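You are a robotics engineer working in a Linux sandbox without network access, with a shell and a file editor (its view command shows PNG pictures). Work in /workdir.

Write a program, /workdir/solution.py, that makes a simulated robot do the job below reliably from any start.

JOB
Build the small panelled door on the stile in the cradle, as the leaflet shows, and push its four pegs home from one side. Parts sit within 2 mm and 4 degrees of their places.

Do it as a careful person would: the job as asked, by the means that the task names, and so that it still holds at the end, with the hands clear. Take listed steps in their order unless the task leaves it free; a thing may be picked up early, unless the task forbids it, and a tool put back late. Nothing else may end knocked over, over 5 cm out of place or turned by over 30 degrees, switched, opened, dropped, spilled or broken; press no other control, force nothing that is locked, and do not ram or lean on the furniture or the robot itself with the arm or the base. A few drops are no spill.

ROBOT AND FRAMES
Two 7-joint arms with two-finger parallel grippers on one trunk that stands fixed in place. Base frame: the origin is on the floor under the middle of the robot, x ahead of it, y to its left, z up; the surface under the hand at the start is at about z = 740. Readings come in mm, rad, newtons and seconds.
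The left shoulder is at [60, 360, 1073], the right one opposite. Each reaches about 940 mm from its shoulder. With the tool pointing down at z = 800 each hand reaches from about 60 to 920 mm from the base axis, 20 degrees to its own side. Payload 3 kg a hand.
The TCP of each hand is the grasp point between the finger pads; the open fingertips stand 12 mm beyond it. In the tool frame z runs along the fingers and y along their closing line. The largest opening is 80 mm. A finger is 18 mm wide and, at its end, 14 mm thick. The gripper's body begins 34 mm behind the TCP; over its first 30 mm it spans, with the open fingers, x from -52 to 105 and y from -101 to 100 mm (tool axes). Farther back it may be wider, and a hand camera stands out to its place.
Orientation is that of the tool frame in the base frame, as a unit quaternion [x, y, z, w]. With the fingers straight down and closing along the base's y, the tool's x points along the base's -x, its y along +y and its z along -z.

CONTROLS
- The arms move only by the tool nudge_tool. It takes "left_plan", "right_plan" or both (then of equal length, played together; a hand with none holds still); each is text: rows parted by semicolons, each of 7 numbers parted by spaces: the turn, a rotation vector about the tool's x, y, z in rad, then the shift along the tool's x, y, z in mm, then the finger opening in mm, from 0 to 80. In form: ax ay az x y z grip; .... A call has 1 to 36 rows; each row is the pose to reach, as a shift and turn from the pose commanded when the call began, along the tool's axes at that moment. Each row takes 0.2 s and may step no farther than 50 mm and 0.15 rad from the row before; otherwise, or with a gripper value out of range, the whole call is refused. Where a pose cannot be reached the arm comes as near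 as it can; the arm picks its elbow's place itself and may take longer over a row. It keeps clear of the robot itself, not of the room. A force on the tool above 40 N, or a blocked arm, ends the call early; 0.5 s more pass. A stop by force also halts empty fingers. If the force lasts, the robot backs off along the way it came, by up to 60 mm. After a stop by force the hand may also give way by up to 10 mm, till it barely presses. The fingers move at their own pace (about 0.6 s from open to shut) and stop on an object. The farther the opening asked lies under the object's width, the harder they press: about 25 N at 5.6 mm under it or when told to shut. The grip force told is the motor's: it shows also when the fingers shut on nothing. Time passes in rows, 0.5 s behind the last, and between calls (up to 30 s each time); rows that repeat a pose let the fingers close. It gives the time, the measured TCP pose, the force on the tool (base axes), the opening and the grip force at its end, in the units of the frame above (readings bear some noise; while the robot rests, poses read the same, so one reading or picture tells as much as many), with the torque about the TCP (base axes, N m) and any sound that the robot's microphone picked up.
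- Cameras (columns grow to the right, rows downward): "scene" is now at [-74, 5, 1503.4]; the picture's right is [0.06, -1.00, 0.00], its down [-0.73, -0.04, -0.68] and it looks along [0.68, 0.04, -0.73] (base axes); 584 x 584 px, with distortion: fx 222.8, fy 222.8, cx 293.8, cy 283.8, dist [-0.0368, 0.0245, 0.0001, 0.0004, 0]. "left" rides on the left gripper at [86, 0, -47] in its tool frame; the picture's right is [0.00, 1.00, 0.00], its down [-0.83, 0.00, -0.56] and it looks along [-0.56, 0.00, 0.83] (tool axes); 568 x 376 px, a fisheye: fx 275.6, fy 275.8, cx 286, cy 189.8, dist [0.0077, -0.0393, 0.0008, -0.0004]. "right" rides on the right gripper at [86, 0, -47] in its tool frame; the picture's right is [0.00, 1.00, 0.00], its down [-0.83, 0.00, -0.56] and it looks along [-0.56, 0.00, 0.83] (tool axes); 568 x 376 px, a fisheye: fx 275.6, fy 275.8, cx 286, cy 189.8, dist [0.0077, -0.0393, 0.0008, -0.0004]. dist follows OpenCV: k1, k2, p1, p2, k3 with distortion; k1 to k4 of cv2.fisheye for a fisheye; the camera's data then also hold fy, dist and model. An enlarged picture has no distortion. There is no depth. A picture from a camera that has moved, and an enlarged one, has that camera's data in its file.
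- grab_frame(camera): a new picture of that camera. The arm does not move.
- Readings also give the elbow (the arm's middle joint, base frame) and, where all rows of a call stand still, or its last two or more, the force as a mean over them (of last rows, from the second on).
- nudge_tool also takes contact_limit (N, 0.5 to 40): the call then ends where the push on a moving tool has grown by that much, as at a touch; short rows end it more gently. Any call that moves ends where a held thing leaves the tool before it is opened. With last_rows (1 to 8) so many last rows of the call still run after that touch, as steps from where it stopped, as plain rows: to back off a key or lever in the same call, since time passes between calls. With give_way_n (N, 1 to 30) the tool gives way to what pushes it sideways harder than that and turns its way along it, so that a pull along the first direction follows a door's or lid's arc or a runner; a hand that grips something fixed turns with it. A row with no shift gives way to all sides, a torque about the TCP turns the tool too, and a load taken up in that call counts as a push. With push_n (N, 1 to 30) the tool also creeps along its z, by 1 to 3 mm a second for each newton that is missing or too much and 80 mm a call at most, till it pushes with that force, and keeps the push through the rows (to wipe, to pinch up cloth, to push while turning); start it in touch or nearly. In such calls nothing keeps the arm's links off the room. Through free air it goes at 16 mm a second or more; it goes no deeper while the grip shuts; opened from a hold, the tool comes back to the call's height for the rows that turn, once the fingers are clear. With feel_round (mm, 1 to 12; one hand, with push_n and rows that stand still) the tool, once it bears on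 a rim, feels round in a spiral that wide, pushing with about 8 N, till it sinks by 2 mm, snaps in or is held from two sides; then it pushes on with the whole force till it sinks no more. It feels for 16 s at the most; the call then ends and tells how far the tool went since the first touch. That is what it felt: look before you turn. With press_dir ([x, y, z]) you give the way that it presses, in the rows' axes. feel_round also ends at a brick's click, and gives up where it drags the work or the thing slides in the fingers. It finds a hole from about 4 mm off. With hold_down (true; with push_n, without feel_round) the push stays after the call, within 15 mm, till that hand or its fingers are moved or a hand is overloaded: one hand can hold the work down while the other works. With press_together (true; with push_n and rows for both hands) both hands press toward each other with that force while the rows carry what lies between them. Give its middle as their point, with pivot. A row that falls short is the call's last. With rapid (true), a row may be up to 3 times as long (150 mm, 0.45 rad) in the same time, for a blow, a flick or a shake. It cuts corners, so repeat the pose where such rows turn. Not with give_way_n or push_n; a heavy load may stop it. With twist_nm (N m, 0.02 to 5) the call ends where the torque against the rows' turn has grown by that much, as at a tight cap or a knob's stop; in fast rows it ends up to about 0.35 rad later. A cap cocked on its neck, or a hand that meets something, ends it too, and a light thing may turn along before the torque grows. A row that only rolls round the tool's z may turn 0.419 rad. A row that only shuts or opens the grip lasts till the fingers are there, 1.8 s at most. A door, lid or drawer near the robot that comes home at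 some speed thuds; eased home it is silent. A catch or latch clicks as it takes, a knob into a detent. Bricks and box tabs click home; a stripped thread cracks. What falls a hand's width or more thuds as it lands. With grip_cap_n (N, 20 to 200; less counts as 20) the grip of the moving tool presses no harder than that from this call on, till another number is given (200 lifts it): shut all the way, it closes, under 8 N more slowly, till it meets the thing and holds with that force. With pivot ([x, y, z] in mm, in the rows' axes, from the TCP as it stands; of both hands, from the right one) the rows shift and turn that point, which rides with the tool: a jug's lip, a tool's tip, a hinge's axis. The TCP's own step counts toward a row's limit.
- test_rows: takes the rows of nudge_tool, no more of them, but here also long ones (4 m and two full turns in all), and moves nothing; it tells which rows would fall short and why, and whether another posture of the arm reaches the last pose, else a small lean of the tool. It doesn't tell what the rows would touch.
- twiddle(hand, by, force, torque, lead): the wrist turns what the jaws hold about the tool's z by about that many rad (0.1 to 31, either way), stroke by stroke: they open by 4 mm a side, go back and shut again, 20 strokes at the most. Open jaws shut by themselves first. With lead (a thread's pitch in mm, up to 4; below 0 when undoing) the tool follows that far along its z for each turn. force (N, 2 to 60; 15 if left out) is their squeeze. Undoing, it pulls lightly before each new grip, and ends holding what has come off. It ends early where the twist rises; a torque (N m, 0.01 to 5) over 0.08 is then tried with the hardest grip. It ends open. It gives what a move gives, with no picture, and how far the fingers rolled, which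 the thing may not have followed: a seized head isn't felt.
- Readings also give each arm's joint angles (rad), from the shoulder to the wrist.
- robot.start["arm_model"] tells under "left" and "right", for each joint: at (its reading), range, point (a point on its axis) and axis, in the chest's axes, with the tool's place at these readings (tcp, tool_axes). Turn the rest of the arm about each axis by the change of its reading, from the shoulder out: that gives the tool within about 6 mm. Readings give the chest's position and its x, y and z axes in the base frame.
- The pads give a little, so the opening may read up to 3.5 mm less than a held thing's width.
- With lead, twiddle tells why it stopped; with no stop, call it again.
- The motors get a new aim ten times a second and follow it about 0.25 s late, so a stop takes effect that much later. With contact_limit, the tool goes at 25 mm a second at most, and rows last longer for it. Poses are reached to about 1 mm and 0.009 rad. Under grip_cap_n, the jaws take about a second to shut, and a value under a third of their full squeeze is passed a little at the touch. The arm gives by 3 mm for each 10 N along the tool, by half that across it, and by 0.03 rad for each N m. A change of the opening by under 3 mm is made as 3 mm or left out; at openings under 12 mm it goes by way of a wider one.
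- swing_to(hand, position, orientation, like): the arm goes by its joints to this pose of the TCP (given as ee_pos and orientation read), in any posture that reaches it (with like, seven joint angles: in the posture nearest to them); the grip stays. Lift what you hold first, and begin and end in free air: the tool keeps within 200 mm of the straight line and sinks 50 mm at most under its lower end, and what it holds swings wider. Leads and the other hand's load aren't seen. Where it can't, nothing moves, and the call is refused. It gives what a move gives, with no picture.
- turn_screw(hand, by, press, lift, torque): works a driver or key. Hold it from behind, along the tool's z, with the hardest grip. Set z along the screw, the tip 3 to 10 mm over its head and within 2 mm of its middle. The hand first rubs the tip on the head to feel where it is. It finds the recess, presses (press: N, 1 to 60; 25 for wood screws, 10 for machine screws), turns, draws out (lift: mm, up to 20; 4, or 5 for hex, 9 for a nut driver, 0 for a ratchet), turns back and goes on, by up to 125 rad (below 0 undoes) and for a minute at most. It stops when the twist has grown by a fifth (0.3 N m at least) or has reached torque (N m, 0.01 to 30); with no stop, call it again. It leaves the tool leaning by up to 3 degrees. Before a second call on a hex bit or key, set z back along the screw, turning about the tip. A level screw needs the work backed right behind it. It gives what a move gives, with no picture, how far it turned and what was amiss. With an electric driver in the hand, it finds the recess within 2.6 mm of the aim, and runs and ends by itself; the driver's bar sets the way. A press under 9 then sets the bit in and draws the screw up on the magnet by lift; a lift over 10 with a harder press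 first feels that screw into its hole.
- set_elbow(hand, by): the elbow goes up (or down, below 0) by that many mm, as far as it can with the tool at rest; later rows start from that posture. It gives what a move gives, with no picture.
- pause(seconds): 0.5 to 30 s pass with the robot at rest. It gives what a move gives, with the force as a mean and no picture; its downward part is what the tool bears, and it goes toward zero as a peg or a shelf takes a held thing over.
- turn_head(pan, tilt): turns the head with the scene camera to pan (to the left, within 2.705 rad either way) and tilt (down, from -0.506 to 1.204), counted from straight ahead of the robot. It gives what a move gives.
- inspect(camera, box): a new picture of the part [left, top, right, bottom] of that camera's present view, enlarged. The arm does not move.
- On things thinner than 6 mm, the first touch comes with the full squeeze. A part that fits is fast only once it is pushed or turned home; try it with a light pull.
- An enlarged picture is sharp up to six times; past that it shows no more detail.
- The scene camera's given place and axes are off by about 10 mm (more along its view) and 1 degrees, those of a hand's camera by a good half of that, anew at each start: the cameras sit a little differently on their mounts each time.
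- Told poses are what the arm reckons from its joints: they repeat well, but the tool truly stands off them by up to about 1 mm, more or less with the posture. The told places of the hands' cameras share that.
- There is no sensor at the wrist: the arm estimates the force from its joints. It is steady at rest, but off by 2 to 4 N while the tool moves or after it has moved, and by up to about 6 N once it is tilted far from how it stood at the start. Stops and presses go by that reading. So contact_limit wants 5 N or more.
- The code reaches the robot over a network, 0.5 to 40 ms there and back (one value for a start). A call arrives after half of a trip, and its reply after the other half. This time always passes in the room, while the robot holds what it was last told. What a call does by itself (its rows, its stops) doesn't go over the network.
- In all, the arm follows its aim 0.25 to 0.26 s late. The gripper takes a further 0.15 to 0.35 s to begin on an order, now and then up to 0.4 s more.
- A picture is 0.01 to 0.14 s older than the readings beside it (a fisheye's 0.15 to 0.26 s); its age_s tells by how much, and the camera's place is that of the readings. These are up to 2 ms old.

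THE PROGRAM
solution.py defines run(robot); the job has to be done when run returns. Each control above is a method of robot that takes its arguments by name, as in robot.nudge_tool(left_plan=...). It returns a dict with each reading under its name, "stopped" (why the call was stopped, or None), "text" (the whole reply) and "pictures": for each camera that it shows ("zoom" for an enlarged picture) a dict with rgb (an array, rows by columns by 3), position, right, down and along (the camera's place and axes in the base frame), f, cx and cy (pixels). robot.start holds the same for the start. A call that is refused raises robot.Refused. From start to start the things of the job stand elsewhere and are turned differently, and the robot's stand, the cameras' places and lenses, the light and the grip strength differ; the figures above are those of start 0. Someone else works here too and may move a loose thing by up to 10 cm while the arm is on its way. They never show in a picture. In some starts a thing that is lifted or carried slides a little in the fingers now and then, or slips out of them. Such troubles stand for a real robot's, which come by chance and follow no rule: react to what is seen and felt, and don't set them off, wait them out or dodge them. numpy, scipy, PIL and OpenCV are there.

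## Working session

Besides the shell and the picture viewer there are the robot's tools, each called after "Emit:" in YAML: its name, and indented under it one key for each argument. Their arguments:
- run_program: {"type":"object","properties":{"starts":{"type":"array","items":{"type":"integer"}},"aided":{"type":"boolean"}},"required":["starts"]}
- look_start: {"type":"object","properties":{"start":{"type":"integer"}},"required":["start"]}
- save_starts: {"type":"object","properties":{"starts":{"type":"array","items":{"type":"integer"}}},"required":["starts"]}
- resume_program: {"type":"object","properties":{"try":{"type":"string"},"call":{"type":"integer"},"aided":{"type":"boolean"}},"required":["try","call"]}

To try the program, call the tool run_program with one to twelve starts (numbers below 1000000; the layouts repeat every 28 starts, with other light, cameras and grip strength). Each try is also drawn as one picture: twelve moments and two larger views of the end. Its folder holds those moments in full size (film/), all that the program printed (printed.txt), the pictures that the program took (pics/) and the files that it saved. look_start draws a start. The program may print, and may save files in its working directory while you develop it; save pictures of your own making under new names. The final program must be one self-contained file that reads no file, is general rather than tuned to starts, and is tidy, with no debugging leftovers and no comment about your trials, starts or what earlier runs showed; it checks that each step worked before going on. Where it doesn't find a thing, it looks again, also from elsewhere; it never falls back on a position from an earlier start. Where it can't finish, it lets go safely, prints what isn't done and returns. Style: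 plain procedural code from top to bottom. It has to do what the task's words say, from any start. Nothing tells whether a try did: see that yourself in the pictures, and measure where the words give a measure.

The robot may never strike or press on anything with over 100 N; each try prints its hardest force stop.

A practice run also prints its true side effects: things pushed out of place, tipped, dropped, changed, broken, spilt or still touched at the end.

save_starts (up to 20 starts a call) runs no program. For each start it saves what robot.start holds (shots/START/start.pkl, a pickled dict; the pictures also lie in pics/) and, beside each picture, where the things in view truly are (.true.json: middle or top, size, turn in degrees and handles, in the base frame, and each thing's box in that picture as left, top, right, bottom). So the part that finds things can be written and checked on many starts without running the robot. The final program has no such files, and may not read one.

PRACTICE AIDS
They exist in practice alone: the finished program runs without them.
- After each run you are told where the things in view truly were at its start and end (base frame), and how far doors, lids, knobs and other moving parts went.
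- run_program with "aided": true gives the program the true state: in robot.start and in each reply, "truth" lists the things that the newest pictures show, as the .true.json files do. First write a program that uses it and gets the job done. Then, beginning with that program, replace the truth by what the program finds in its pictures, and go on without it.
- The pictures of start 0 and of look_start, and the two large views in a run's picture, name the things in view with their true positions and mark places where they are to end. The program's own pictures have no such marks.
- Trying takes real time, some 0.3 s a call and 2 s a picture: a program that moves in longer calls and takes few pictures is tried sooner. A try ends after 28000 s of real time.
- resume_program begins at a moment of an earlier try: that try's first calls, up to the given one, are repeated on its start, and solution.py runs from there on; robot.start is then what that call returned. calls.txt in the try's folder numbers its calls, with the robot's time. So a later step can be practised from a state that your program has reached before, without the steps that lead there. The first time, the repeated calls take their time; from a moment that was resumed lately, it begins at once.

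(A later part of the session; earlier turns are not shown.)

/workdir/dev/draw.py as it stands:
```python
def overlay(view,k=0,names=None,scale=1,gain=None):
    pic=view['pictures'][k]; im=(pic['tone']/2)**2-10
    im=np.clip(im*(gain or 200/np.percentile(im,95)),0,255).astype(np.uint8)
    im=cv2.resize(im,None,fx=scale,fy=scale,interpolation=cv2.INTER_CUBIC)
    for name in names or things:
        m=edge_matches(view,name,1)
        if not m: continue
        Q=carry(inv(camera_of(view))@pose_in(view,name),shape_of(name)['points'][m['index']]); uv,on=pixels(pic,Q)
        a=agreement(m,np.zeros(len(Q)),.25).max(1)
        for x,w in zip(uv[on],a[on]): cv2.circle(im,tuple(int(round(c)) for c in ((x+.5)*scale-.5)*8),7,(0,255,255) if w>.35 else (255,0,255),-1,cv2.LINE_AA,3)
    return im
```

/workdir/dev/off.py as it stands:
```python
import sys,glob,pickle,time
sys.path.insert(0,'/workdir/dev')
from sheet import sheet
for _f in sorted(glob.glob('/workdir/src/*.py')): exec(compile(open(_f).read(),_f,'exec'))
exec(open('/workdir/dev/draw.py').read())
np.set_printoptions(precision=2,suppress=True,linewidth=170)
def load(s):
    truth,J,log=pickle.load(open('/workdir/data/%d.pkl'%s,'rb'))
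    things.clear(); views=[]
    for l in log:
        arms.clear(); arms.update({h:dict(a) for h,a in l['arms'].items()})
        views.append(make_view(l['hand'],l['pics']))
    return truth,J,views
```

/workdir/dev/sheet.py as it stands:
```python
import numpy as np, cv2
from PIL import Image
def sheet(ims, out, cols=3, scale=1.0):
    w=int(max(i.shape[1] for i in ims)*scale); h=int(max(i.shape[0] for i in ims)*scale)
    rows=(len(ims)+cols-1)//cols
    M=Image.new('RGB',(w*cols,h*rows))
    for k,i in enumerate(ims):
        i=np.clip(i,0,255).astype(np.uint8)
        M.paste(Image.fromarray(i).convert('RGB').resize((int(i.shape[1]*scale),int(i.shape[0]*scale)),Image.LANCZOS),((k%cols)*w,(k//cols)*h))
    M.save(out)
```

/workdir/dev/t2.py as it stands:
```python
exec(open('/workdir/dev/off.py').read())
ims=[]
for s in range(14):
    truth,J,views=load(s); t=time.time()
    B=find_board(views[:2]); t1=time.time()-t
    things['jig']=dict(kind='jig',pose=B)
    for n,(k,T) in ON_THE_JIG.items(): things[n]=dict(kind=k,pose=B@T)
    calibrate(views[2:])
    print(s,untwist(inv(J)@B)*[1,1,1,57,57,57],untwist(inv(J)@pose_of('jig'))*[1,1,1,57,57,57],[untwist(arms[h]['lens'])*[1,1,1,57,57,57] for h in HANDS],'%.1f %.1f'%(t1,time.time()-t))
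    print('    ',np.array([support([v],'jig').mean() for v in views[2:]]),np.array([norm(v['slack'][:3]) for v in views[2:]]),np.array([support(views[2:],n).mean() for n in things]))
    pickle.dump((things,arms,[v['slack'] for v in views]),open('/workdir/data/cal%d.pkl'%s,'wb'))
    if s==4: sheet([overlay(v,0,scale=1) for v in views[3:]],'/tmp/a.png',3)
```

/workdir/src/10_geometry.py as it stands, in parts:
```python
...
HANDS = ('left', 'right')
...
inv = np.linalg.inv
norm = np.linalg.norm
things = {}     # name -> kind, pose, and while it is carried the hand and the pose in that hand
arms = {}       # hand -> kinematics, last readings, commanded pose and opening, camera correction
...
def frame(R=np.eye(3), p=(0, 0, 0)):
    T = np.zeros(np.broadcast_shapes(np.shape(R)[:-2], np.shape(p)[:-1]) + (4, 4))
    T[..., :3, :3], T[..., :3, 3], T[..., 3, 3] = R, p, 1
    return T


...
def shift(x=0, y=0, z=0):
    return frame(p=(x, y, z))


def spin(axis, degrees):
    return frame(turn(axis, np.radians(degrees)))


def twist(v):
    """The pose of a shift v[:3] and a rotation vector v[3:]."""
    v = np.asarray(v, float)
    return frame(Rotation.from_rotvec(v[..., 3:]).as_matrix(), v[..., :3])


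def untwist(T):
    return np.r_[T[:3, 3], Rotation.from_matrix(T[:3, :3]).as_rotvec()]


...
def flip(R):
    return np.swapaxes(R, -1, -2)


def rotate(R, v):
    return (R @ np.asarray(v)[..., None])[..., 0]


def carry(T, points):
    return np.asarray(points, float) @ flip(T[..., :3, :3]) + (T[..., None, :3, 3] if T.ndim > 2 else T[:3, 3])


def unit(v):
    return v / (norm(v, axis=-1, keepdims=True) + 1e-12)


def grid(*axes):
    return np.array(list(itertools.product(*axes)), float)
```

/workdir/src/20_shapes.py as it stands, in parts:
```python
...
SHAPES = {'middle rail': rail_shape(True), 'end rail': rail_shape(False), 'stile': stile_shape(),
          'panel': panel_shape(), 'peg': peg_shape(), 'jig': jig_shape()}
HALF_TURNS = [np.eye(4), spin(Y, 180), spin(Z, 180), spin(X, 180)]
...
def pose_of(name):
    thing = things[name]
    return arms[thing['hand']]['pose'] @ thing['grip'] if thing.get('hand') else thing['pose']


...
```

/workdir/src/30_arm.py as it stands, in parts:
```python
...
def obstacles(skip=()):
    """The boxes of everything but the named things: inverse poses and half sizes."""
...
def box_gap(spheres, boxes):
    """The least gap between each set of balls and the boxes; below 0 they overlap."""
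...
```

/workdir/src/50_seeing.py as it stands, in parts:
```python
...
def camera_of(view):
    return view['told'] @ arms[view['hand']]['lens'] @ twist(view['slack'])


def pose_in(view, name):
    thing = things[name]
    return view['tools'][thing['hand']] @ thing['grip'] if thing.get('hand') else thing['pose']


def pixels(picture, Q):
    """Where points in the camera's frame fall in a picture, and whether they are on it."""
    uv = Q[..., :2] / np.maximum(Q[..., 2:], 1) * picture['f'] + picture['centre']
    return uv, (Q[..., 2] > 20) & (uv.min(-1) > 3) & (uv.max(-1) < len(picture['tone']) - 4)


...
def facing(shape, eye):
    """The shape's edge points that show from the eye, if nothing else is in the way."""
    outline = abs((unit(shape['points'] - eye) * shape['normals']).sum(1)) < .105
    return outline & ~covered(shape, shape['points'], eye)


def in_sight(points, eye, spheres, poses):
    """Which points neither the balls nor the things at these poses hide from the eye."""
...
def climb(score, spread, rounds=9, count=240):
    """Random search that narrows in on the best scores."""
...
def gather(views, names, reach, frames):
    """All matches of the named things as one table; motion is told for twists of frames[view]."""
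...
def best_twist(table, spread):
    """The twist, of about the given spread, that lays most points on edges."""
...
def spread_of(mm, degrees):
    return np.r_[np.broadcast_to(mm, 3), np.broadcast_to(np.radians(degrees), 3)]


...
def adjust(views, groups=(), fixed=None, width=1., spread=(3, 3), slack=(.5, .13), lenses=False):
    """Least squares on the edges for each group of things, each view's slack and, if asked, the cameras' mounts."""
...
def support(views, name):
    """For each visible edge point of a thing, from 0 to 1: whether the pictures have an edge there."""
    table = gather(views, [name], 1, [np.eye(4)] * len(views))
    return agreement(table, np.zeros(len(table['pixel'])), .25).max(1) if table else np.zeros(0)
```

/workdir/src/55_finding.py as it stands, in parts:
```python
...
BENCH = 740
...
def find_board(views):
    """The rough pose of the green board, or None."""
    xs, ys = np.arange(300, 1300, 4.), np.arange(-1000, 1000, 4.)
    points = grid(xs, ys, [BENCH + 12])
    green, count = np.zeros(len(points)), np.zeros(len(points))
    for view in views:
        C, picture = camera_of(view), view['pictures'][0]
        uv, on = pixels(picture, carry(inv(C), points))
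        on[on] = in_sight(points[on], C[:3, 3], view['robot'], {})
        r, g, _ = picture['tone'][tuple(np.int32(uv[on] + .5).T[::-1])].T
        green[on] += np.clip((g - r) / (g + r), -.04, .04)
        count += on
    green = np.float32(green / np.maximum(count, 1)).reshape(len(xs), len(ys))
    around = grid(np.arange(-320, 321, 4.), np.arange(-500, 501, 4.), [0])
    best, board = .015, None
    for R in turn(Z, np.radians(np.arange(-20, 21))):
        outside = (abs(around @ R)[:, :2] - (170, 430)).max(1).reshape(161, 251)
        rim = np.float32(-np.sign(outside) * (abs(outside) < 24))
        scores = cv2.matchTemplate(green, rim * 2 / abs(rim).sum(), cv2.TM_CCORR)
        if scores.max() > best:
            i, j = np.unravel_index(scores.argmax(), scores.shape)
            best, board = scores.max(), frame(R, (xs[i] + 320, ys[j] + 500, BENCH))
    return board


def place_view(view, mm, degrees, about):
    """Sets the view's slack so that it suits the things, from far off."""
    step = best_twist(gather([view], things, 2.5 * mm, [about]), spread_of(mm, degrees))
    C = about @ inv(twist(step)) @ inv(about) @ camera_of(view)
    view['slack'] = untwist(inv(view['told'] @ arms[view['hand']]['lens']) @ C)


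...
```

```bash
cd /workdir; python3 - <<'E'
p='/workdir/src/55_finding.py'; s=open(p).read()
i=s.index('def place_view')
s=s[:i]+'''def place_view(view, mm, degrees):
    """Sets the view's slack so that it suits the things, from far off."""
    C = camera_of(view)
    about = C @ shift(z=(C[2, 3] - BENCH) / -C[2, 2])
    step = best_twist(gather([view], things, 2.5 * mm, [about]), spread_of(mm, degrees))
    view['slack'] = untwist(twist(view['slack']) @ inv(C) @ about @ inv(twist(step)) @ inv(about) @ C)


def calibrate(views):
    """Finds how the cameras sit on their mounts and where the jig stands; tells whether all views agree."""
    for mm in (14, 5, 9, 3):
        for view in views:
            view['slack'] = np.zeros(6)
            place_view(view, mm, 1)
            place_view(view, mm / 3, .7)
            adjust([view], width=1.5, slack=(30, 3))
        scores = np.array([support([view], 'jig').mean() for view in views])
        good = [view for view, score in zip(views, scores) if score > .72 * scores.max()]
        for width in (1.5, 1.5, 1):
            adjust(good, [list(things)], width=width, spread=((15, 15, .5), (.03, .03, 2)), lenses=True)
        if mm < 10 and min(support([view], 'jig').mean() for view in views) > .5:
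            return True
    return False
'''
open(p,'w').write(s)
E
sed -i 's/    calibrate(views\[2:\])/    print(calibrate(views[2:]),end=" ")/' dev/t2.py; python3 dev/t2.py
```

```text
True 0 [-6. -8.  0.  0.  0.  0.] [-0.91  0.03  0.35 -0.01  0.12 -0.04] [array([ 8.16, -2.55,  8.05, -0.17,  0.08,  0.58]), array([ 2.44,  2.14,  4.55, -0.49,  0.17, -0.05])] 1.0 6.7
     [0.65 0.62 0.71 0.71 0.82 0.81 0.71] [0.2  0.09 0.18 0.25 0.11 0.22 0.29] [0.72 0.85 0.77 0.56 0.57 0.63 0.56 0.51 0.59]
True 1 [-10.   6.   0.   0.   0.   0.] [-0.13 -0.13  0.18  0.04  0.08  0.  ] [array([ 0.97,  2.82, -1.74, -0.3 , -0.04, -0.22]), array([-3.75,  4.1 ,  0.5 ,  0.24, -0.08, -0.76])] 1.0 6.8
     [0.7  0.69 0.78 0.79 0.8  0.79 0.69] [0.1  0.35 0.25 0.34 0.23 0.36 0.41] [0.75 0.87 0.81 0.57 0.58 0.66 0.64 0.68 0.67]
True 2 [-6. -4.  0.  0.  0.  0.] [-0.04 -0.42 -0.45  0.    0.04  0.02] [array([  6.38,  -2.55, -12.92,  -0.05,  -0.35,  -0.18]), array([-1.23,  1.4 , -1.1 ,  0.11,  0.68,  0.4 ])] 0.9 6.9
     [0.77 0.72 0.76 0.75 0.8  0.81 0.78] [0.13 0.15 0.21 0.21 0.13 0.22 0.17] [0.77 0.84 0.78 0.55 0.56 0.6  0.52 0.56 0.53]
True 3 [-14.  -2.   0.   0.   0.   0.] [-0.38 -0.49 -0.26 -0.03  0.07  0.06] [array([ 5.86,  7.03,  4.06, -0.28, -0.37, -0.15]), array([-4.67,  3.93, -5.16, -0.04,  0.26, -0.16])] 1.0 6.8
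     [0.77 0.8  0.83 0.83 0.78 0.78 0.75] [0.35 0.12 0.28 0.18 0.12 0.1  0.11] [0.79 0.86 0.8  0.56 0.57 0.65 0.64 0.64 0.65]
True 4 [-6.  4.  0.  0.  0.  0.] [-0.02 -0.32  0.13 -0.02  0.05 -0.03] [array([ 4.74,  0.27,  4.11, -0.67, -0.31,  0.32]), array([-2.54,  1.84, -0.68, -0.1 , -0.15, -0.8 ])] 1.3 7.2
     [0.72 0.71 0.71 0.76 0.76 0.78 0.73] [0.15 0.26 0.41 0.17 0.22 0.16 0.27] [0.74 0.77 0.7  0.43 0.48 0.52 0.54 0.52 0.56]
True 5 [-2.  0.  0.  0.  0.  0.] [-0.39 -0.44  0.14 -0.06  0.07  0.03] [array([ 3.46, -3.53,  4.51,  0.14, -0.25, -0.03]), array([ 1.69,  4.46, -0.2 ,  0.1 , -0.4 , -0.07])] 1.1 7.0
     [0.64 0.62 0.71 0.71 0.79 0.81 0.73] [0.14 0.28 0.23 0.22 0.21 0.15 0.06] [0.72 0.82 0.77 0.57 0.54 0.61 0.54 0.59 0.55]
True 6 [-2. -4.  0.  0.  0.  0.] [ 0.69  0.3  -0.47  0.02 -0.02  0.07] [array([ 6.88, -0.44, -4.44,  0.28,  0.86, -0.8 ]), array([-0.51, -2.11, -7.14,  0.08, -0.09, -0.36])] 1.1 6.9
     [0.7  0.68 0.77 0.76 0.76 0.76 0.69] [0.08 0.3  0.21 0.26 0.4  0.3  0.21] [0.73 0.83 0.75 0.53 0.5  0.65 0.61 0.62 0.62]
True 7 [-6.  4.  0.  0.  0.  0.] [0.09 0.03 0.12 0.01 0.04 0.02] [array([-1.85,  6.58,  0.48,  0.37, -0.21,  0.37]), array([-0.73,  2.98,  2.83,  0.26,  0.05,  0.31])] 1.1 6.9
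     [0.7  0.66 0.77 0.81 0.81 0.83 0.74] [0.09 0.22 0.2  0.14 0.27 0.3  0.36] [0.76 0.85 0.75 0.57 0.57 0.64 0.57 0.68 0.66]
True 8 [-2.  4.  0.  0.  0.  0.] [-0.13 -0.51  0.13 -0.1   0.1   0.09] [array([-1.36, -5.22, -1.05, -0.14, -0.29, -0.18]), array([ 1.29, -0.03, -1.42,  0.01, -0.53, -0.1 ])] 1.1 7.1
     [0.79 0.8  0.78 0.87 0.76 0.75 0.73] [0.16 0.35 0.28 0.33 0.33 0.31 0.46] [0.78 0.85 0.79 0.54 0.58 0.63 0.59 0.66 0.64]
True 9 [-6. -4.  0.  0.  0.  0.] [-0.11 -0.09  0.01  0.    0.03 -0.03] [array([0.92, 5.13, 2.64, 0.1 , 0.27, 0.11]), array([ 0.75, -4.91,  4.74, -0.04, -0.63,  0.27])] 1.0 6.7
     [0.68 0.68 0.75 0.76 0.78 0.81 0.82] [0.17 0.26 0.15 0.04 0.04 0.24 0.23] [0.76 0.85 0.74 0.6  0.62 0.66 0.63 0.66 0.68]
True 10 [-6. -4.  0.  0.  0.  0.] [ 0.19 -0.73 -0.63  0.    0.02 -0.02] [array([ 3.71,  1.71,  2.14, -0.09, -0.26, -0.17]), array([ 3.17,  0.93, -4.8 ,  0.05,  0.24, -0.5 ])] 0.9 5.8
     [0.66 0.64 0.72 0.74 0.76 0.8  0.81] [0.21 0.48 0.33 0.34 0.4  0.55 0.46] [0.74 0.84 0.78 0.49 0.55 0.6  0.49 0.55 0.54]
True 11 [-14.   8.   0.   0.   0.   0.] [ 0.25 -0.1   0.02  0.01  0.02 -0.01] [array([ 5.25,  5.91,  5.34, -0.37, -0.19, -0.09]), array([-3.53,  8.11,  4.63,  0.28, -0.48,  0.31])] 0.9 6.1
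     [0.66 0.65 0.71 0.75 0.85 0.81 0.74] [0.2  0.13 0.32 0.24 0.11 0.12 0.25] [0.74 0.83 0.73 0.57 0.56 0.62 0.59 0.53 0.53]
True 12 [-10.     4.     0.     0.     0.     0.99] [ 0.37  0.44  0.47 -0.01  0.01  0.07] [array([ 1.31,  5.15, 17.8 , -0.49, -0.02,  0.37]), array([-2.59,  2.25, -9.54,  0.2 , -0.34,  0.25])] 0.9 6.2
     [0.74 0.75 0.75 0.79 0.75 0.77 0.74] [0.15 0.48 0.5  0.48 0.26 0.64 0.66] [0.76 0.83 0.78 0.55 0.57 0.65 0.64 0.67 0.63]
True 13 [-18.  -4.   0.   0.   0.   0.] [ 0.26 -0.34 -0.71  0.01  0.01  0.  ] [array([ 2.23,  7.41, -2.11, -0.76, -0.12, -0.09]), array([-1.94,  4.22, -5.82, -0.13,  0.41,  0.47])] 1.0 6.3
     [0.74 0.78 0.8  0.82 0.77 0.81 0.79] [0.18 0.22 0.25 0.19 0.17 0.16 0.22] [0.79 0.81 0.73 0.56 0.54 0.64 0.55 0.54 0.56]
```

View /tmp/a.png

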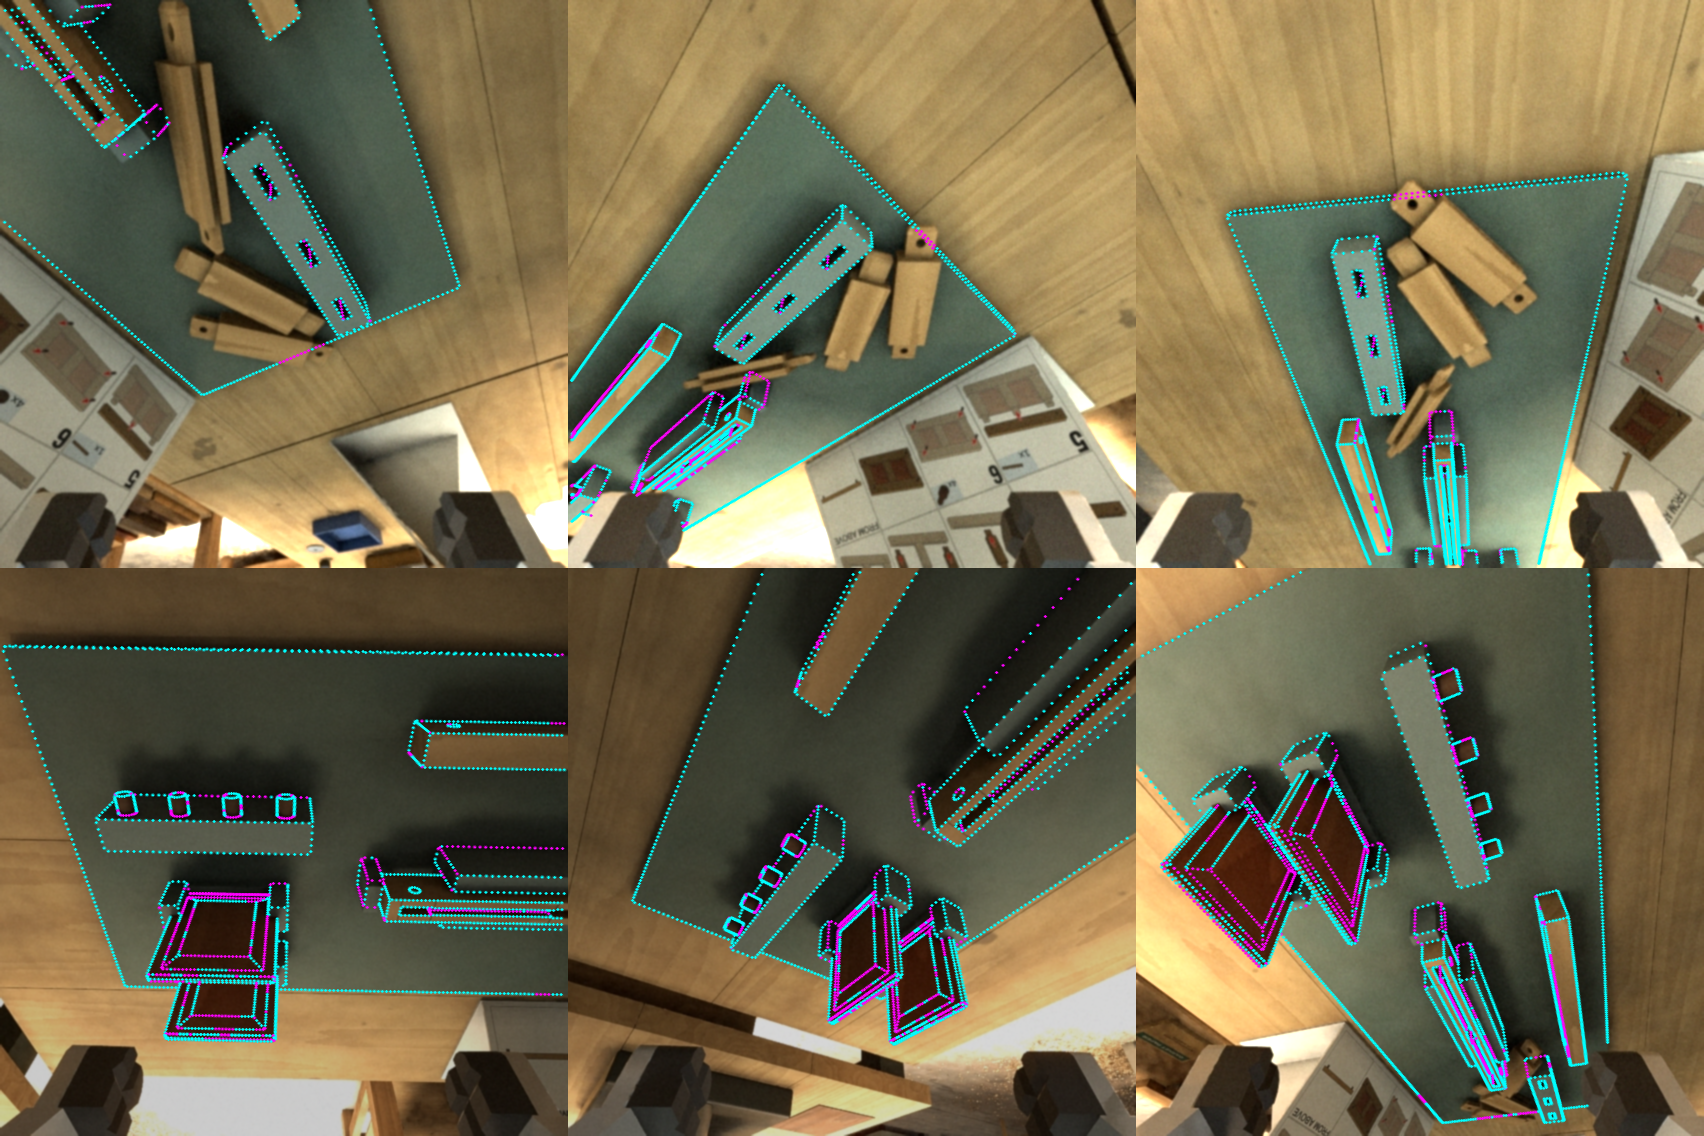

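```bash
cd /workdir; cat >> src/55_finding.py <<'E'


def edge_map(picture):
    """Edge strength by direction, in 12 steps of the half circle, spread over a few pixels."""
    if 'edges' not in picture:
        gx, gy = (cv2.Sobel(picture['tone'], -1, *order) / 4 for order in ((1, 0), (0, 1)))
        a, b = (cv2.GaussianBlur(m.sum(2), (0, 0), .8) for m in (gx * gx - gy * gy, 2 * gx * gy))
        slope, angle = np.hypot(a, b) ** .5, np.arctan2(b, a) / 2
        rows, columns = np.float32(np.indices(slope.shape))
        beside = [cv2.remap(slope, columns + k * np.cos(angle), rows + k * np.sin(angle), cv2.INTER_LINEAR) for k in (-1, 1)]
        ridge = (slope >= np.maximum(*beside)) * slope ** 2 / (slope ** 2 + (1.5 * picture['grain']) ** 2)
        layers = [ridge * np.clip(1.7 - 1.2 * abs((angle * 12 / np.pi - k + 6) % 12 - 6), 0, 1) for k in range(12)]
        picture['edges'] = np.uint8([np.minimum(255, 960 * cv2.GaussianBlur(np.float32(m), (0, 0), 1.5)) for m in layers])
    return picture['edges']


def edge_votes(view, points, ways):
    """How strong an edge the view's first picture has at each point along its way, and whether it shows the point."""
    picture, to_camera = view['pictures'][0], np.float32(inv(camera_of(view)))
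    Q = np.float32(points) @ to_camera[:3, :3].T + to_camera[:3, 3]
    D = np.float32(ways) @ to_camera[:3, :3].T
    uv, on = pixels(picture, Q)
    uv = np.int32(uv + .5) * on[..., None]
    angle = np.arctan2(Q[..., 2] * D[..., 0] - Q[..., 0] * D[..., 2], Q[..., 1] * D[..., 2] - Q[..., 2] * D[..., 1])
    return edge_map(picture)[np.int32(np.rint(angle * 12 / np.pi)) % 12, uv[..., 1], uv[..., 0]] * on / np.float32(255), on


def straight_edges(views, centre, radius, shortest):
    """Pairs of points: straight edges above the bench that several views agree on, best first."""
    heights = BENCH + grid(*[np.arange(3, 100, 2.)] * 2)
    found = []
    for view in views:
        C, picture = camera_of(view), view['pictures'][0]
        grey = np.uint8(cv2.normalize(picture['tone'][..., 0], None, 0, 255, cv2.NORM_MINMAX))
        lines = cv2.createLineSegmentDetector(cv2.LSD_REFINE_STD, .8, .6, 1.2).detect(grey)[0]
        for line in () if lines is None else lines.reshape(-1, 2, 2):
            rays = np.c_[(line - picture['centre']) / picture['f'], [1, 1]] @ C[:3, :3].T
            ends = C[:3, 3] + rays * ((heights - C[2, 3]) / np.minimum(rays[:, 2], -.01))[..., None]
            length = norm(ends[:, 1] - ends[:, 0], axis=1)
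            ends = ends[(length > shortest) & (length > 1.6 * np.ptp(heights, axis=1))
                        & (norm(ends.mean(1)[:, :2] - centre[:2], axis=1) < radius)]
            if len(ends):
                ways = ends[:, 1:] - ends[:, :1]
                points = ends[:, :1] + ways * np.linspace(0, 1, 9)[:, None]
                votes = np.mean([edge_votes(other, points, ways)[0].mean(1) for other in views if other is not view], 0)
                found.append((votes.max(), ends[votes.argmax()]))
    return [ends for votes, ends in sorted(found, key=lambda f: -f[0]) if votes > .4]


def likeness(views, shape, poses, count):
    """A quick measure of how well the shape at each pose suits the pictures."""
    some = np.random.default_rng(0).permutation(len(shape['points']))[:count]
    points, ways = carry(poses, shape['points'][some]), shape['ways'][some] @ flip(poses[:, :3, :3])
    total, number = 0, 0
    for view in views:
        eye = rotate(flip(poses[:, :3, :3]), camera_of(view)[:3, 3] - poses[:, :3, 3])
        shown = FACING[id(shape)][:, some][(eye @ AROUND.T).argmax(1)]
        total = total + (edge_votes(view, points, ways)[0] * shown).sum(1)
        number = number + shown.sum(1)
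    return total / np.maximum(number, 1) - (carry(poses, shape['corners'])[..., 2].min(1) < BENCH - 4)


AROUND = unit(np.random.default_rng(0).normal(size=(160, 3)))
FACING = {id(shape): np.array([facing(shape, 400 * way) for way in AROUND]) for kind, shape in SHAPES.items() if kind != 'jig'}


def poses_along(ends, shape):
    """Poses of a shape that lay one of the long edges of its main block on the given edge."""
    half, way = shape['boxes'][0, 1], unit(ends[1] - ends[0])
    side = unit(np.cross(Z, way))
    axes = np.roll(np.eye(3), half.argmax() + 1, axis=1)
    play = max(0, half.max() - norm(ends[1] - ends[0]) / 2) + 3
    rolls = frame(np.c_[side, np.cross(way, side), way], ends.mean(0)) @ spin(Z, np.arange(0, 360, 12))
    corners = frame(p=grid([(axes @ half)[0]], (axes @ half)[1] * np.array([-1, 1]), np.arange(-play, play + 1, 3.5)))
    return (rolls[:, None] @ corners @ frame(axes)).reshape(-1, 4, 4)


def is_explained(ends, names):
    """Whether an edge lies on the surface of one of the named things."""
    return box_gap(np.c_[ends, [0, 0]][:, None], obstacles([name for name in things if name not in names])).max() < 2.5


def candidates(views, kind, centre, radius):
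    """Poses at which a part of this kind may lie, best first."""
    shape, found = SHAPES[kind], []
    for ends in straight_edges(views, centre, radius, .5 * shape['boxes'][0, 1].max()):
        if not is_explained(ends, things):
            poses = poses_along(ends, shape)
            T = poses[likeness(views, shape, poses, 150).argmax()]
            found.append((likeness(views, shape, T[None], 1000)[0], T))
    distinct = []
    for _, T in sorted(found, key=lambda f: -f[0]):
        if len(distinct) < 14 and all(not same_place(T, other, 4) for other in distinct):
            distinct.append(T)
    found = []
    for T in distinct:
        T = T @ twist(climb(lambda tries, _: likeness(views, shape, T @ twist(tries), 300), spread_of(2.5, 4), 6, 120))
        found.append((likeness(views, shape, T[None], 1000)[0], T))
    return sorted(found, key=lambda f: -f[0])


def same_place(A, B, mm):
    return min(norm(carry(A @ S, 20 * np.eye(3)) - carry(B, 20 * np.eye(3)), axis=1).max() for S in HALF_TURNS) < mm
E
cat > dev/t3.py <<'E'
exec(open('/workdir/dev/off.py').read())
def loadcal(s):
    truth,J,views=load(s)
    th,ar,sl=pickle.load(open('/workdir/data/cal%d.pkl'%s,'rb')); things.update(th)
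    for h in HANDS: arms[h]['lens']=ar[h]['lens']
    for v,x in zip(views,sl): v['slack']=x
    return truth,J,views
if __name__=='__main__':
  for s in range(14):
    truth,J,views=loadcal(s); t=time.time()
    V=views[2:6]; c=carry(J,(0,340,0))
    E=straight_edges(V,c,330,26); t1=time.time()-t
    F=candidates(V,'middle rail',c,330)
    R=np.array([x['centre'] for x in truth if 'rail' in x['name']])
    print(s,len(E),sum(not is_explained(e,things) for e in E),'%.1f %.1f'%(t1,time.time()-t),' '.join('%.2f:%d(%.0f)'%(sc,norm(R-T[:3,3],axis=1).argmin(),norm(R-T[:3,3],axis=1).min()) for sc,T in F))
E
python3 dev/t3.py
```

```text
0 469 305 5.0 44.1 0.55:1(1) 0.55:1(1) 0.53:1(1) 0.53:1(1) 0.53:1(1) 0.52:0(1) 0.52:1(1) 0.51:0(230) 0.48:0(249) 0.46:0(219) 0.46:1(254) 0.46:0(233) 0.46:0(251) 0.42:0(238)
1 528 350 6.2 46.2 0.69:2(1) 0.68:2(1) 0.67:2(2) 0.60:1(0) 0.60:1(0) 0.59:2(1) 0.57:1(0) 0.57:0(1) 0.56:2(2) 0.53:0(1) 0.53:1(181) 0.51:1(160) 0.45:1(179) 0.45:1(206)
2 526 327 6.6 44.0 0.59:0(1) 0.59:1(0) 0.59:1(1) 0.59:1(1) 0.58:0(1) 0.57:2(1) 0.57:2(1) 0.56:2(0) 0.56:2(1) 0.50:1(151) 0.49:2(164) 0.46:2(151) 0.43:2(180) 0.43:2(148)
3 519 352 7.1 46.7 0.64:2(1) 0.62:2(0) 0.61:1(1) 0.61:0(1) 0.60:0(1) 0.60:0(1) 0.59:0(1) 0.49:1(9) 0.48:0(130) 0.46:2(148) 0.45:0(121) 0.44:0(121) 0.43:1(10) 0.42:2(125)
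4 356 231 5.2 32.3 0.60:1(1) 0.57:1(1) 0.56:1(2) 0.54:2(1) 0.54:2(1) 0.54:2(1) 0.53:0(1) 0.53:0(1) 0.53:0(1) 0.52:1(4) 0.43:0(192) 0.41:1(6) 0.41:0(161) 0.41:1(228)
5 448 312 6.4 39.9 0.73:2(1) 0.73:2(1) 0.72:2(1) 0.71:2(1) 0.70:2(1) 0.62:0(1) 0.61:2(1) 0.59:1(1) 0.59:1(1) 0.50:0(258) 0.49:1(253) 0.48:2(14) 0.48:0(3) 0.45:0(230)
6 588 402 6.4 50.2 0.66:1(1) 0.66:2(1) 0.66:2(1) 0.66:2(1) 0.65:2(1) 0.64:1(2) 0.64:1(1) 0.64:2(1) 0.57:0(1) 0.57:0(1) 0.57:0(1) 0.55:2(2) 0.54:2(4) 0.54:0(1)
7 489 343 5.6 46.4 0.60:0(1) 0.58:0(1) 0.58:0(1) 0.56:1(1) 0.56:1(1) 0.55:1(1) 0.52:1(1) 0.51:0(1) 0.46:0(3) 0.44:1(156) 0.43:1(198) 0.41:1(160) 0.41:1(231) 0.38:1(101)
8 570 383 6.7 49.3 0.68:1(1) 0.68:1(1) 0.66:1(1) 0.64:0(1) 0.63:0(1) 0.62:1(1) 0.51:2(143) 0.50:0(164) 0.50:2(130) 0.49:0(128) 0.44:2(162) 0.44:0(159) 0.43:2(129) 0.42:2(126)
9 449 286 5.9 36.3 0.59:1(1) 0.56:2(1) 0.55:2(2) 0.55:2(2) 0.55:2(1) 0.53:2(2) 0.52:2(1) 0.52:0(1) 0.49:0(0) 0.49:0(0) 0.41:2(190) 0.41:0(166) 0.40:0(167) 0.40:0(168)
10 386 266 5.1 31.1 0.63:0(1) 0.61:0(2) 0.59:1(1) 0.57:1(1) 0.57:1(2) 0.57:0(4) 0.57:0(3) 0.55:1(1) 0.55:1(1) 0.55:1(2) 0.44:0(142) 0.41:2(229) 0.41:2(271) 0.38:2(287)
11 448 319 5.3 37.4 0.60:1(1) 0.59:0(1) 0.59:0(0) 0.58:1(1) 0.58:0(1) 0.50:2(1) 0.50:2(1) 0.47:2(1) 0.42:0(160) 0.42:1(154) 0.41:1(209) 0.41:0(116) 0.38:0(118) 0.37:0(115)
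12 470 310 5.3 36.0 0.60:2(1) 0.60:2(1) 0.59:2(1) 0.59:1(1) 0.59:2(1) 0.59:2(1) 0.57:1(1) 0.56:0(1) 0.55:0(1) 0.53:0(1) 0.46:1(165) 0.44:2(153) 0.42:1(140) 0.41:1(141)
13 474 305 5.0 32.3 0.63:1(1) 0.63:1(1) 0.62:1(1) 0.62:1(1) 0.62:1(1) 0.62:1(2) 0.61:1(2) 0.61:1(2) 0.55:0(0) 0.54:0(0) 0.53:0(1) 0.51:2(2) 0.44:2(123) 0.44:2(128)
```

```bash
cd /workdir; python3 - <<'E'
p='/workdir/src/55_finding.py'; s=open(p).read()
s=s.replace("np.arange(3, 100, 2.)","np.arange(0, 100, 2.)")
i=s.index('def is_explained')
s=s[:i]+'''def depth_inside(points, boxes):
    return -box_gap(np.concatenate([points, 0 * points[..., :1]], -1), boxes)


def same_place(A, B, mm):
    return min(norm(carry(A @ S, 20 * np.eye(3)) - carry(B, 20 * np.eye(3)), axis=1).max() for S in HALF_TURNS) < mm


def guess_poses(views, shape, centre, radius):
    """Rough poses at which a part of this shape may lie, best first."""
    boxes, tried, found = obstacles(), [], []
    for ends in straight_edges(views, centre, radius, .4 * shape['boxes'][0, 1].max()):
        known = depth_inside(ends[:, None], boxes).min() > -2.5
        if known or any(norm(np.cross(ends - a, unit(b - a)), axis=1).max() < 2 for a, b in tried):
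            continue
        tried.append(ends)
        poses = poses_along(ends, shape)
        poses = poses[np.argsort(-likeness(views, shape, poses, 90))[:30]]
        scores = likeness(views, shape, poses, 500) - (depth_inside(carry(poses, shape['skin'][::3]), boxes) > 4)
        found.append((scores.max(), poses[scores.argmax()]))
    return [T for score, T in sorted(found, key=lambda f: -f[0]) if score > .15]


def pick_out(views, name, kind, guesses):
    """Fits a part from the first few guesses that are free of known things and keeps the best; tells how well it suits."""
    shape, boxes, tried, found = SHAPES[kind], obstacles(), [], [(0, None)]
    for T in guesses:
        if len(tried) < 6 and depth_inside(carry(T, shape['skin']), boxes) < 6 and not any(same_place(T, t, 5) for t in tried):
            tried.append(T)
            step = climb(lambda tries, _: likeness(views, shape, T @ twist(tries), 300), spread_of(2.5, 4), 6, 120)
            things[name] = dict(kind=kind, pose=T @ twist(step))
            adjust(views, [[name]], [], slack=(.01, .001))
            votes = support(views, name)
            found.append((votes.sum() / (len(votes) + 100), things.pop(name)))
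    score, thing = max(found, key=lambda f: f[0])
    if score > FOUND:
        things[name] = thing
    return score


FOUND = .3


def rail_evidence(views, name):
    """Votes for a middle rail, for an end rail, and for an end rail with its groove the other way."""
    thing, votes = things[name], []
    for kind, S in (('middle rail', np.eye(4)), ('end rail', np.eye(4)), ('end rail', spin(Z, 180))):
        key = 'grip' if thing.get('hand') else 'pose'
        things[name] = {**thing, 'kind': kind, key: thing[key] @ S}
        votes.append((support(views, name) - .45).sum())
    things[name] = thing
    return np.array(votes)
'''
open(p,'w').write(s)
E
cat > dev/t4.py <<'E'
__name__='x'
exec(open('/workdir/dev/t3.py').read())
ims=[]
for s in map(int,sys.argv[1:]):
    truth,J,views=loadcal(s); t=time.time()
    V=views[2:6]; c=carry(J,(0,340,0))
    G=guess_poses(V,SHAPES['middle rail'],c,330); t1=time.time()-t
    rails=[x for x in truth if 'rail' in x['name']]; R=np.array([x['centre'] for x in rails])
    out=[]
    for k in range(4):
        sc=pick_out(V,'r%d'%k,'middle rail',G)
        if 'r%d'%k in things:
            d=norm(R-pose_of('r%d'%k)[:3,3],axis=1); out.append('%.2f:%d(%.1f)'%(sc,d.argmin(),d.min()))
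        else: out.append('%.2f'%sc)
    things.pop('r3',None)
    print(s,len(G),'%.1f %.1f'%(t1,time.time()-t),out)
    for k in range(3):
        n='r%d'%k
        if n in things:
            adjust(V,[[n]],[],slack=(.01,.001))
            e=rail_evidence(V,n); print('     ',rails[norm(R-pose_of(n)[:3,3],axis=1).argmin()]['name'],np.round(e-e.max()))
            if e.argmax(): things[n].update(kind='end rail',pose=pose_of(n)@spin(Z,180*(e.argmax()-1)))
    pickle.dump((things,arms,[v['slack'] for v in views]),open('/workdir/data/all%d.pkl'%s,'wb'))
E
export OMP_NUM_THREADS=1 OPENBLAS_NUM_THREADS=1; python3 dev/t4.py 0 1 2 3 4 5 6 > /tmp/o1 & python3 dev/t4.py 7 8 9 10 11 12 13 >/tmp/o2; wait; cat /tmp/o1 /tmp/o2
```

```text
0 158 28.8 33.1 ['0.72:1(0.8)', '0.62:0(1.4)', '0.32:0(233.2)', '0.72:2(1.2)']
      end rail [-59. -36.   0.]
      end rail [-118.  -83.    0.]
      end rail [-41.   0. -65.]
1 209 35.1 39.6 ['0.71:2(0.9)', '0.64:0(1.2)', '0.59:1(0.5)', '0.38:1(176.3)']
      middle rail [  0. -80. -74.]
      end rail [ -91.    0. -101.]
      end rail [-70. -42.   0.]
2 205 32.7 37.2 ['0.73:1(0.5)', '0.72:2(0.6)', '0.61:0(0.6)', '0.32:1(140.7)']
      end rail [-27.   0. -35.]
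      middle rail [  0. -92. -43.]
      end rail [-102.  -74.    0.]
3 219 32.5 37.0 ['0.72:1(1.4)', '0.68:2(0.9)', '0.59:0(1.0)', '0.33:0(121.3)']
      end rail [ -14.    0. -203.]
      middle rail [  0. -84. -91.]
      end rail [-136.    0. -112.]
4 119 21.6 26.1 ['0.59:1(1.0)', '0.59:2(0.5)', '0.53:0(0.8)', '0.30']
      end rail [  -2.    0. -108.]
      middle rail [  0. -84. -58.]
      end rail [-94.   0. -85.]
5 173 27.9 32.5 ['0.69:2(1.1)', '0.63:1(1.8)', '0.61:0(1.5)', '0.30:0(234.2)']
      middle rail [  0. -76. -65.]
      end rail [-32.   0. -64.]
      end rail [-45.   0. -78.]
6 247 33.9 38.0 ['0.72:0(0.3)', '0.71:2(0.5)', '0.70:1(0.5)', '0.35:1(81.3)']
      end rail [-45.   0. -87.]
      middle rail [  0. -62. -72.]
      end rail [-22.   0. -38.]
7 214 32.8 37.2 ['0.65:0(1.5)', '0.61:1(0.8)', '0.65:2(1.1)', '0.33:1(130.8)']
      end rail [-71.   0. -72.]
      end rail [-35.   0.  -5.]
      middle rail [  0. -43. -80.]
8 220 35.2 39.5 ['0.62:1(0.9)', '0.61:0(1.3)', '0.39:0(128.3)', '0.61:2(1.5)']
      end rail [-39.   0. -18.]
      end rail [ -69. -100.    0.]
      end rail [   0.   -9. -126.]
9 159 28.4 32.9 ['0.68:1(1.1)', '0.67:0(0.4)', '0.64:2(0.6)', '0.31:0(147.0)']
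      end rail [-51.   0. -12.]
      end rail [-48. -44.   0.]
      middle rail [  0. -40. -72.]
10 147 25.5 29.8 ['0.64:0(1.3)', '0.62:1(1.0)', '0.56:2(1.2)', '0.28']
      end rail [-75.   0. -78.]
      end rail [ -83.    0. -143.]
      middle rail [  0. -56. -38.]
11 170 30.6 35.1 ['0.69:2(0.4)', '0.65:0(0.8)', '0.65:1(0.6)', '0.31:0(174.0)']
      middle rail [  0. -57. -46.]
      end rail [-147. -105.    0.]
      end rail [-111.  -51.    0.]
12 169 31.2 35.5 ['0.70:2(1.4)', '0.68:0(1.3)', '0.65:1(1.3)', '0.31:2(125.5)']
      middle rail [  0. -90. -75.]
      end rail [-100.    0. -121.]
      end rail [-103.  -99.    0.]
13 181 29.7 33.7 ['0.68:1(0.6)', '0.71:2(1.0)', '0.63:0(0.9)', '0.34:2(108.4)']
      end rail [-15.   0. -45.]
      middle rail [  0. -28. -67.]
      end rail [-163.    0. -127.]
```

```bash
cd /workdir; sed -i 's/^FOUND = .3/FOUND = .45/' src/55_finding.py; cat > dev/t5.py <<'E'
__name__='x'
exec(open('/workdir/dev/t3.py').read())
def loadall(s):
    truth,J,views=load(s)
    th,ar,sl=pickle.load(open('/workdir/data/all%d.pkl'%s,'rb')); things.update(th)
    for h in HANDS: arms[h]['lens']=ar[h]['lens']
    for v,x in zip(views,sl): v['slack']=x
    return truth,J,views
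def contrast(views,name,spots,beside):
    out=[]
    for view in views:
        T,C=pose_in(view,name),camera_of(view)
        P=np.array([spots]+beside); W=carry(T,P.reshape(-1,3))
        ok=in_sight(W,C[:3,3],view['robot'],{n:pose_in(view,n) for n in things}).reshape(3,-1).all(0)
        Q=carry(inv(C),W)
        for pic in sorted(view['pictures'],key=lambda p:-p['f']):
            uv,on=pixels(pic,Q); uv=uv.reshape(3,-1,2); on=on.reshape(3,-1).all(0)&ok; ok&=~on
            on&=norm(uv[1]-uv[2],axis=1)>7
            if on.any():
                t=cv2.remap(pic['tone'],np.float32(uv[:,on]),None,1).sum(2)
                out+=list(np.log(t[0]/t[1:].mean(0)))
    return np.array(out)
for s in range(14):
    truth,J,views=loadall(s); V=views[2:6]
    for n in ('r0','r1','r2'):
        if n not in things: continue
        o=[]
        for k in (1,-1):
            g=lambda x: grid([x],[20.3*k],np.arange(-48,49,4))
            c=contrast(V,n,g(0),[g(-6.5),g(6.5)]); o.append('%3d %5.2f %5.2f'%(len(c),np.mean(c) if len(c) else 0,np.mean(abs(c)) if len(c) else 0))
        g=lambda y: np.concatenate([grid([-4.1,4.1],np.array([-1.5,0,1.5])+y,k*np.array([65.5,67,68.5])) for k in (-1,1)])
        c=contrast(V,n,g(0),[g(-8.5),g(8.5)]); o.append('%3d %5.2f %5.2f'%(len(c),np.mean(c) if len(c) else 0,np.mean(abs(c)) if len(c) else 0))
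        print(s,things[n]['kind'][:3],' | '.join(o))
E
python3 dev/t5.py
```

```text
0 end  25 -0.05  0.05 |  34 -0.06  0.06 |  72 -0.50  0.50
0 end   0  0.00  0.00 |  69  0.01  0.01 |  72 -0.41  0.41
0 end   0  0.00  0.00 |  97 -0.03  0.13 |  30  0.01  0.02
1 mid  68 -0.04  0.07 |  25 -0.18  0.18 |  72  0.01  0.01
1 end  25  0.01  0.02 |  42  0.00  0.02 |  72 -0.51  0.51
1 end   0  0.00  0.00 |  87 -0.04  0.04 |  72 -0.58  0.58
2 end  75  0.00  0.04 |  25 -0.05  0.05 |  72 -0.62  0.62
2 mid   0  0.00  0.00 |  93 -0.00  0.04 |  63  0.02  0.02
2 end   0  0.00  0.00 |  79  0.01  0.02 |  72 -0.53  0.53
3 end  95 -0.41  0.41 |   0  0.00  0.00 |  54  0.01  0.03
3 mid  50 -0.02  0.03 |  50 -0.04  0.04 |  72  0.01  0.01
3 end   0  0.00  0.00 |  75  0.01  0.01 |  72 -0.54  0.54
4 end 100 -0.32  0.32 |   0  0.00  0.00 |  45 -0.18  0.19
4 mid  24 -0.05  0.06 |  74  0.07  0.09 |  72  0.02  0.02
4 end  25 -0.04  0.05 |  55 -0.04  0.04 |  72 -0.60  0.60
5 mid  25 -0.16  0.16 |  71 -0.13  0.13 |  72  0.01  0.01
5 end  75 -0.11  0.13 |   1  0.01  0.01 |  72 -0.62  0.62
5 end  75 -0.04  0.05 |  25  0.02  0.02 |  72 -0.40  0.40
6 end  75  0.05  0.06 |   0  0.00  0.00 |  72 -0.49  0.49
6 mid  25 -0.09  0.09 |  75 -0.10  0.10 |  72 -0.01  0.03
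6 end  75 -0.10  0.11 |  25 -0.04  0.04 |  72 -0.51  0.51
7 end  75 -0.07  0.08 |  25  0.01  0.01 |  72 -0.43  0.43
7 end   0  0.00  0.00 |  78 -0.04  0.04 |  72 -0.59  0.59
7 mid  31  0.10  0.14 |  12 -0.03  0.03 |  63  0.01  0.01
8 end  25  0.03  0.03 |  64 -0.01  0.03 |  72 -0.66  0.66
8 end  50 -0.08  0.10 |  50  0.00  0.01 |  72 -0.57  0.57
8 mid 100  0.10  0.10 |   0  0.00  0.00 |  35 -0.05  0.05
9 end   0  0.00  0.00 |  74 -0.04  0.05 |  72 -0.55  0.55
9 end  33  0.10  0.12 |   0  0.00  0.00 |  72 -0.60  0.60
9 mid 100  0.08  0.08 |   0  0.00  0.00 |  71  0.05  0.05
10 end  75 -0.13  0.15 |  25  0.01  0.02 |  72 -0.53  0.53
10 end  50 -0.23  0.23 |  45 -0.00  0.07 |  72 -0.49  0.49
10 mid   0  0.00  0.00 |  60  0.00  0.05 |  63  0.01  0.01
11 mid  41  0.06  0.06 |  25  0.00  0.01 |  72  0.01  0.01
11 end  25  0.02  0.02 |  75  0.01  0.01 |  72 -0.62  0.62
11 end  25  0.00  0.03 |  75 -0.06  0.06 |  72 -0.39  0.39
12 mid  25 -0.09  0.09 |  75  0.05  0.06 |  72  0.01  0.01
12 end  50 -0.02  0.04 |  50  0.02  0.02 |  72 -0.62  0.62
12 end  26 -0.12  0.12 |  51 -0.05  0.05 |  72 -0.54  0.54
13 end  50 -0.19  0.19 |  25  0.00  0.02 |  72 -0.58  0.58
13 mid  87 -0.05  0.07 |   0  0.00  0.00 |  36 -0.00  0.00
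13 end  25 -0.01  0.02 |  75  0.01  0.01 |  72 -0.67  0.67
```

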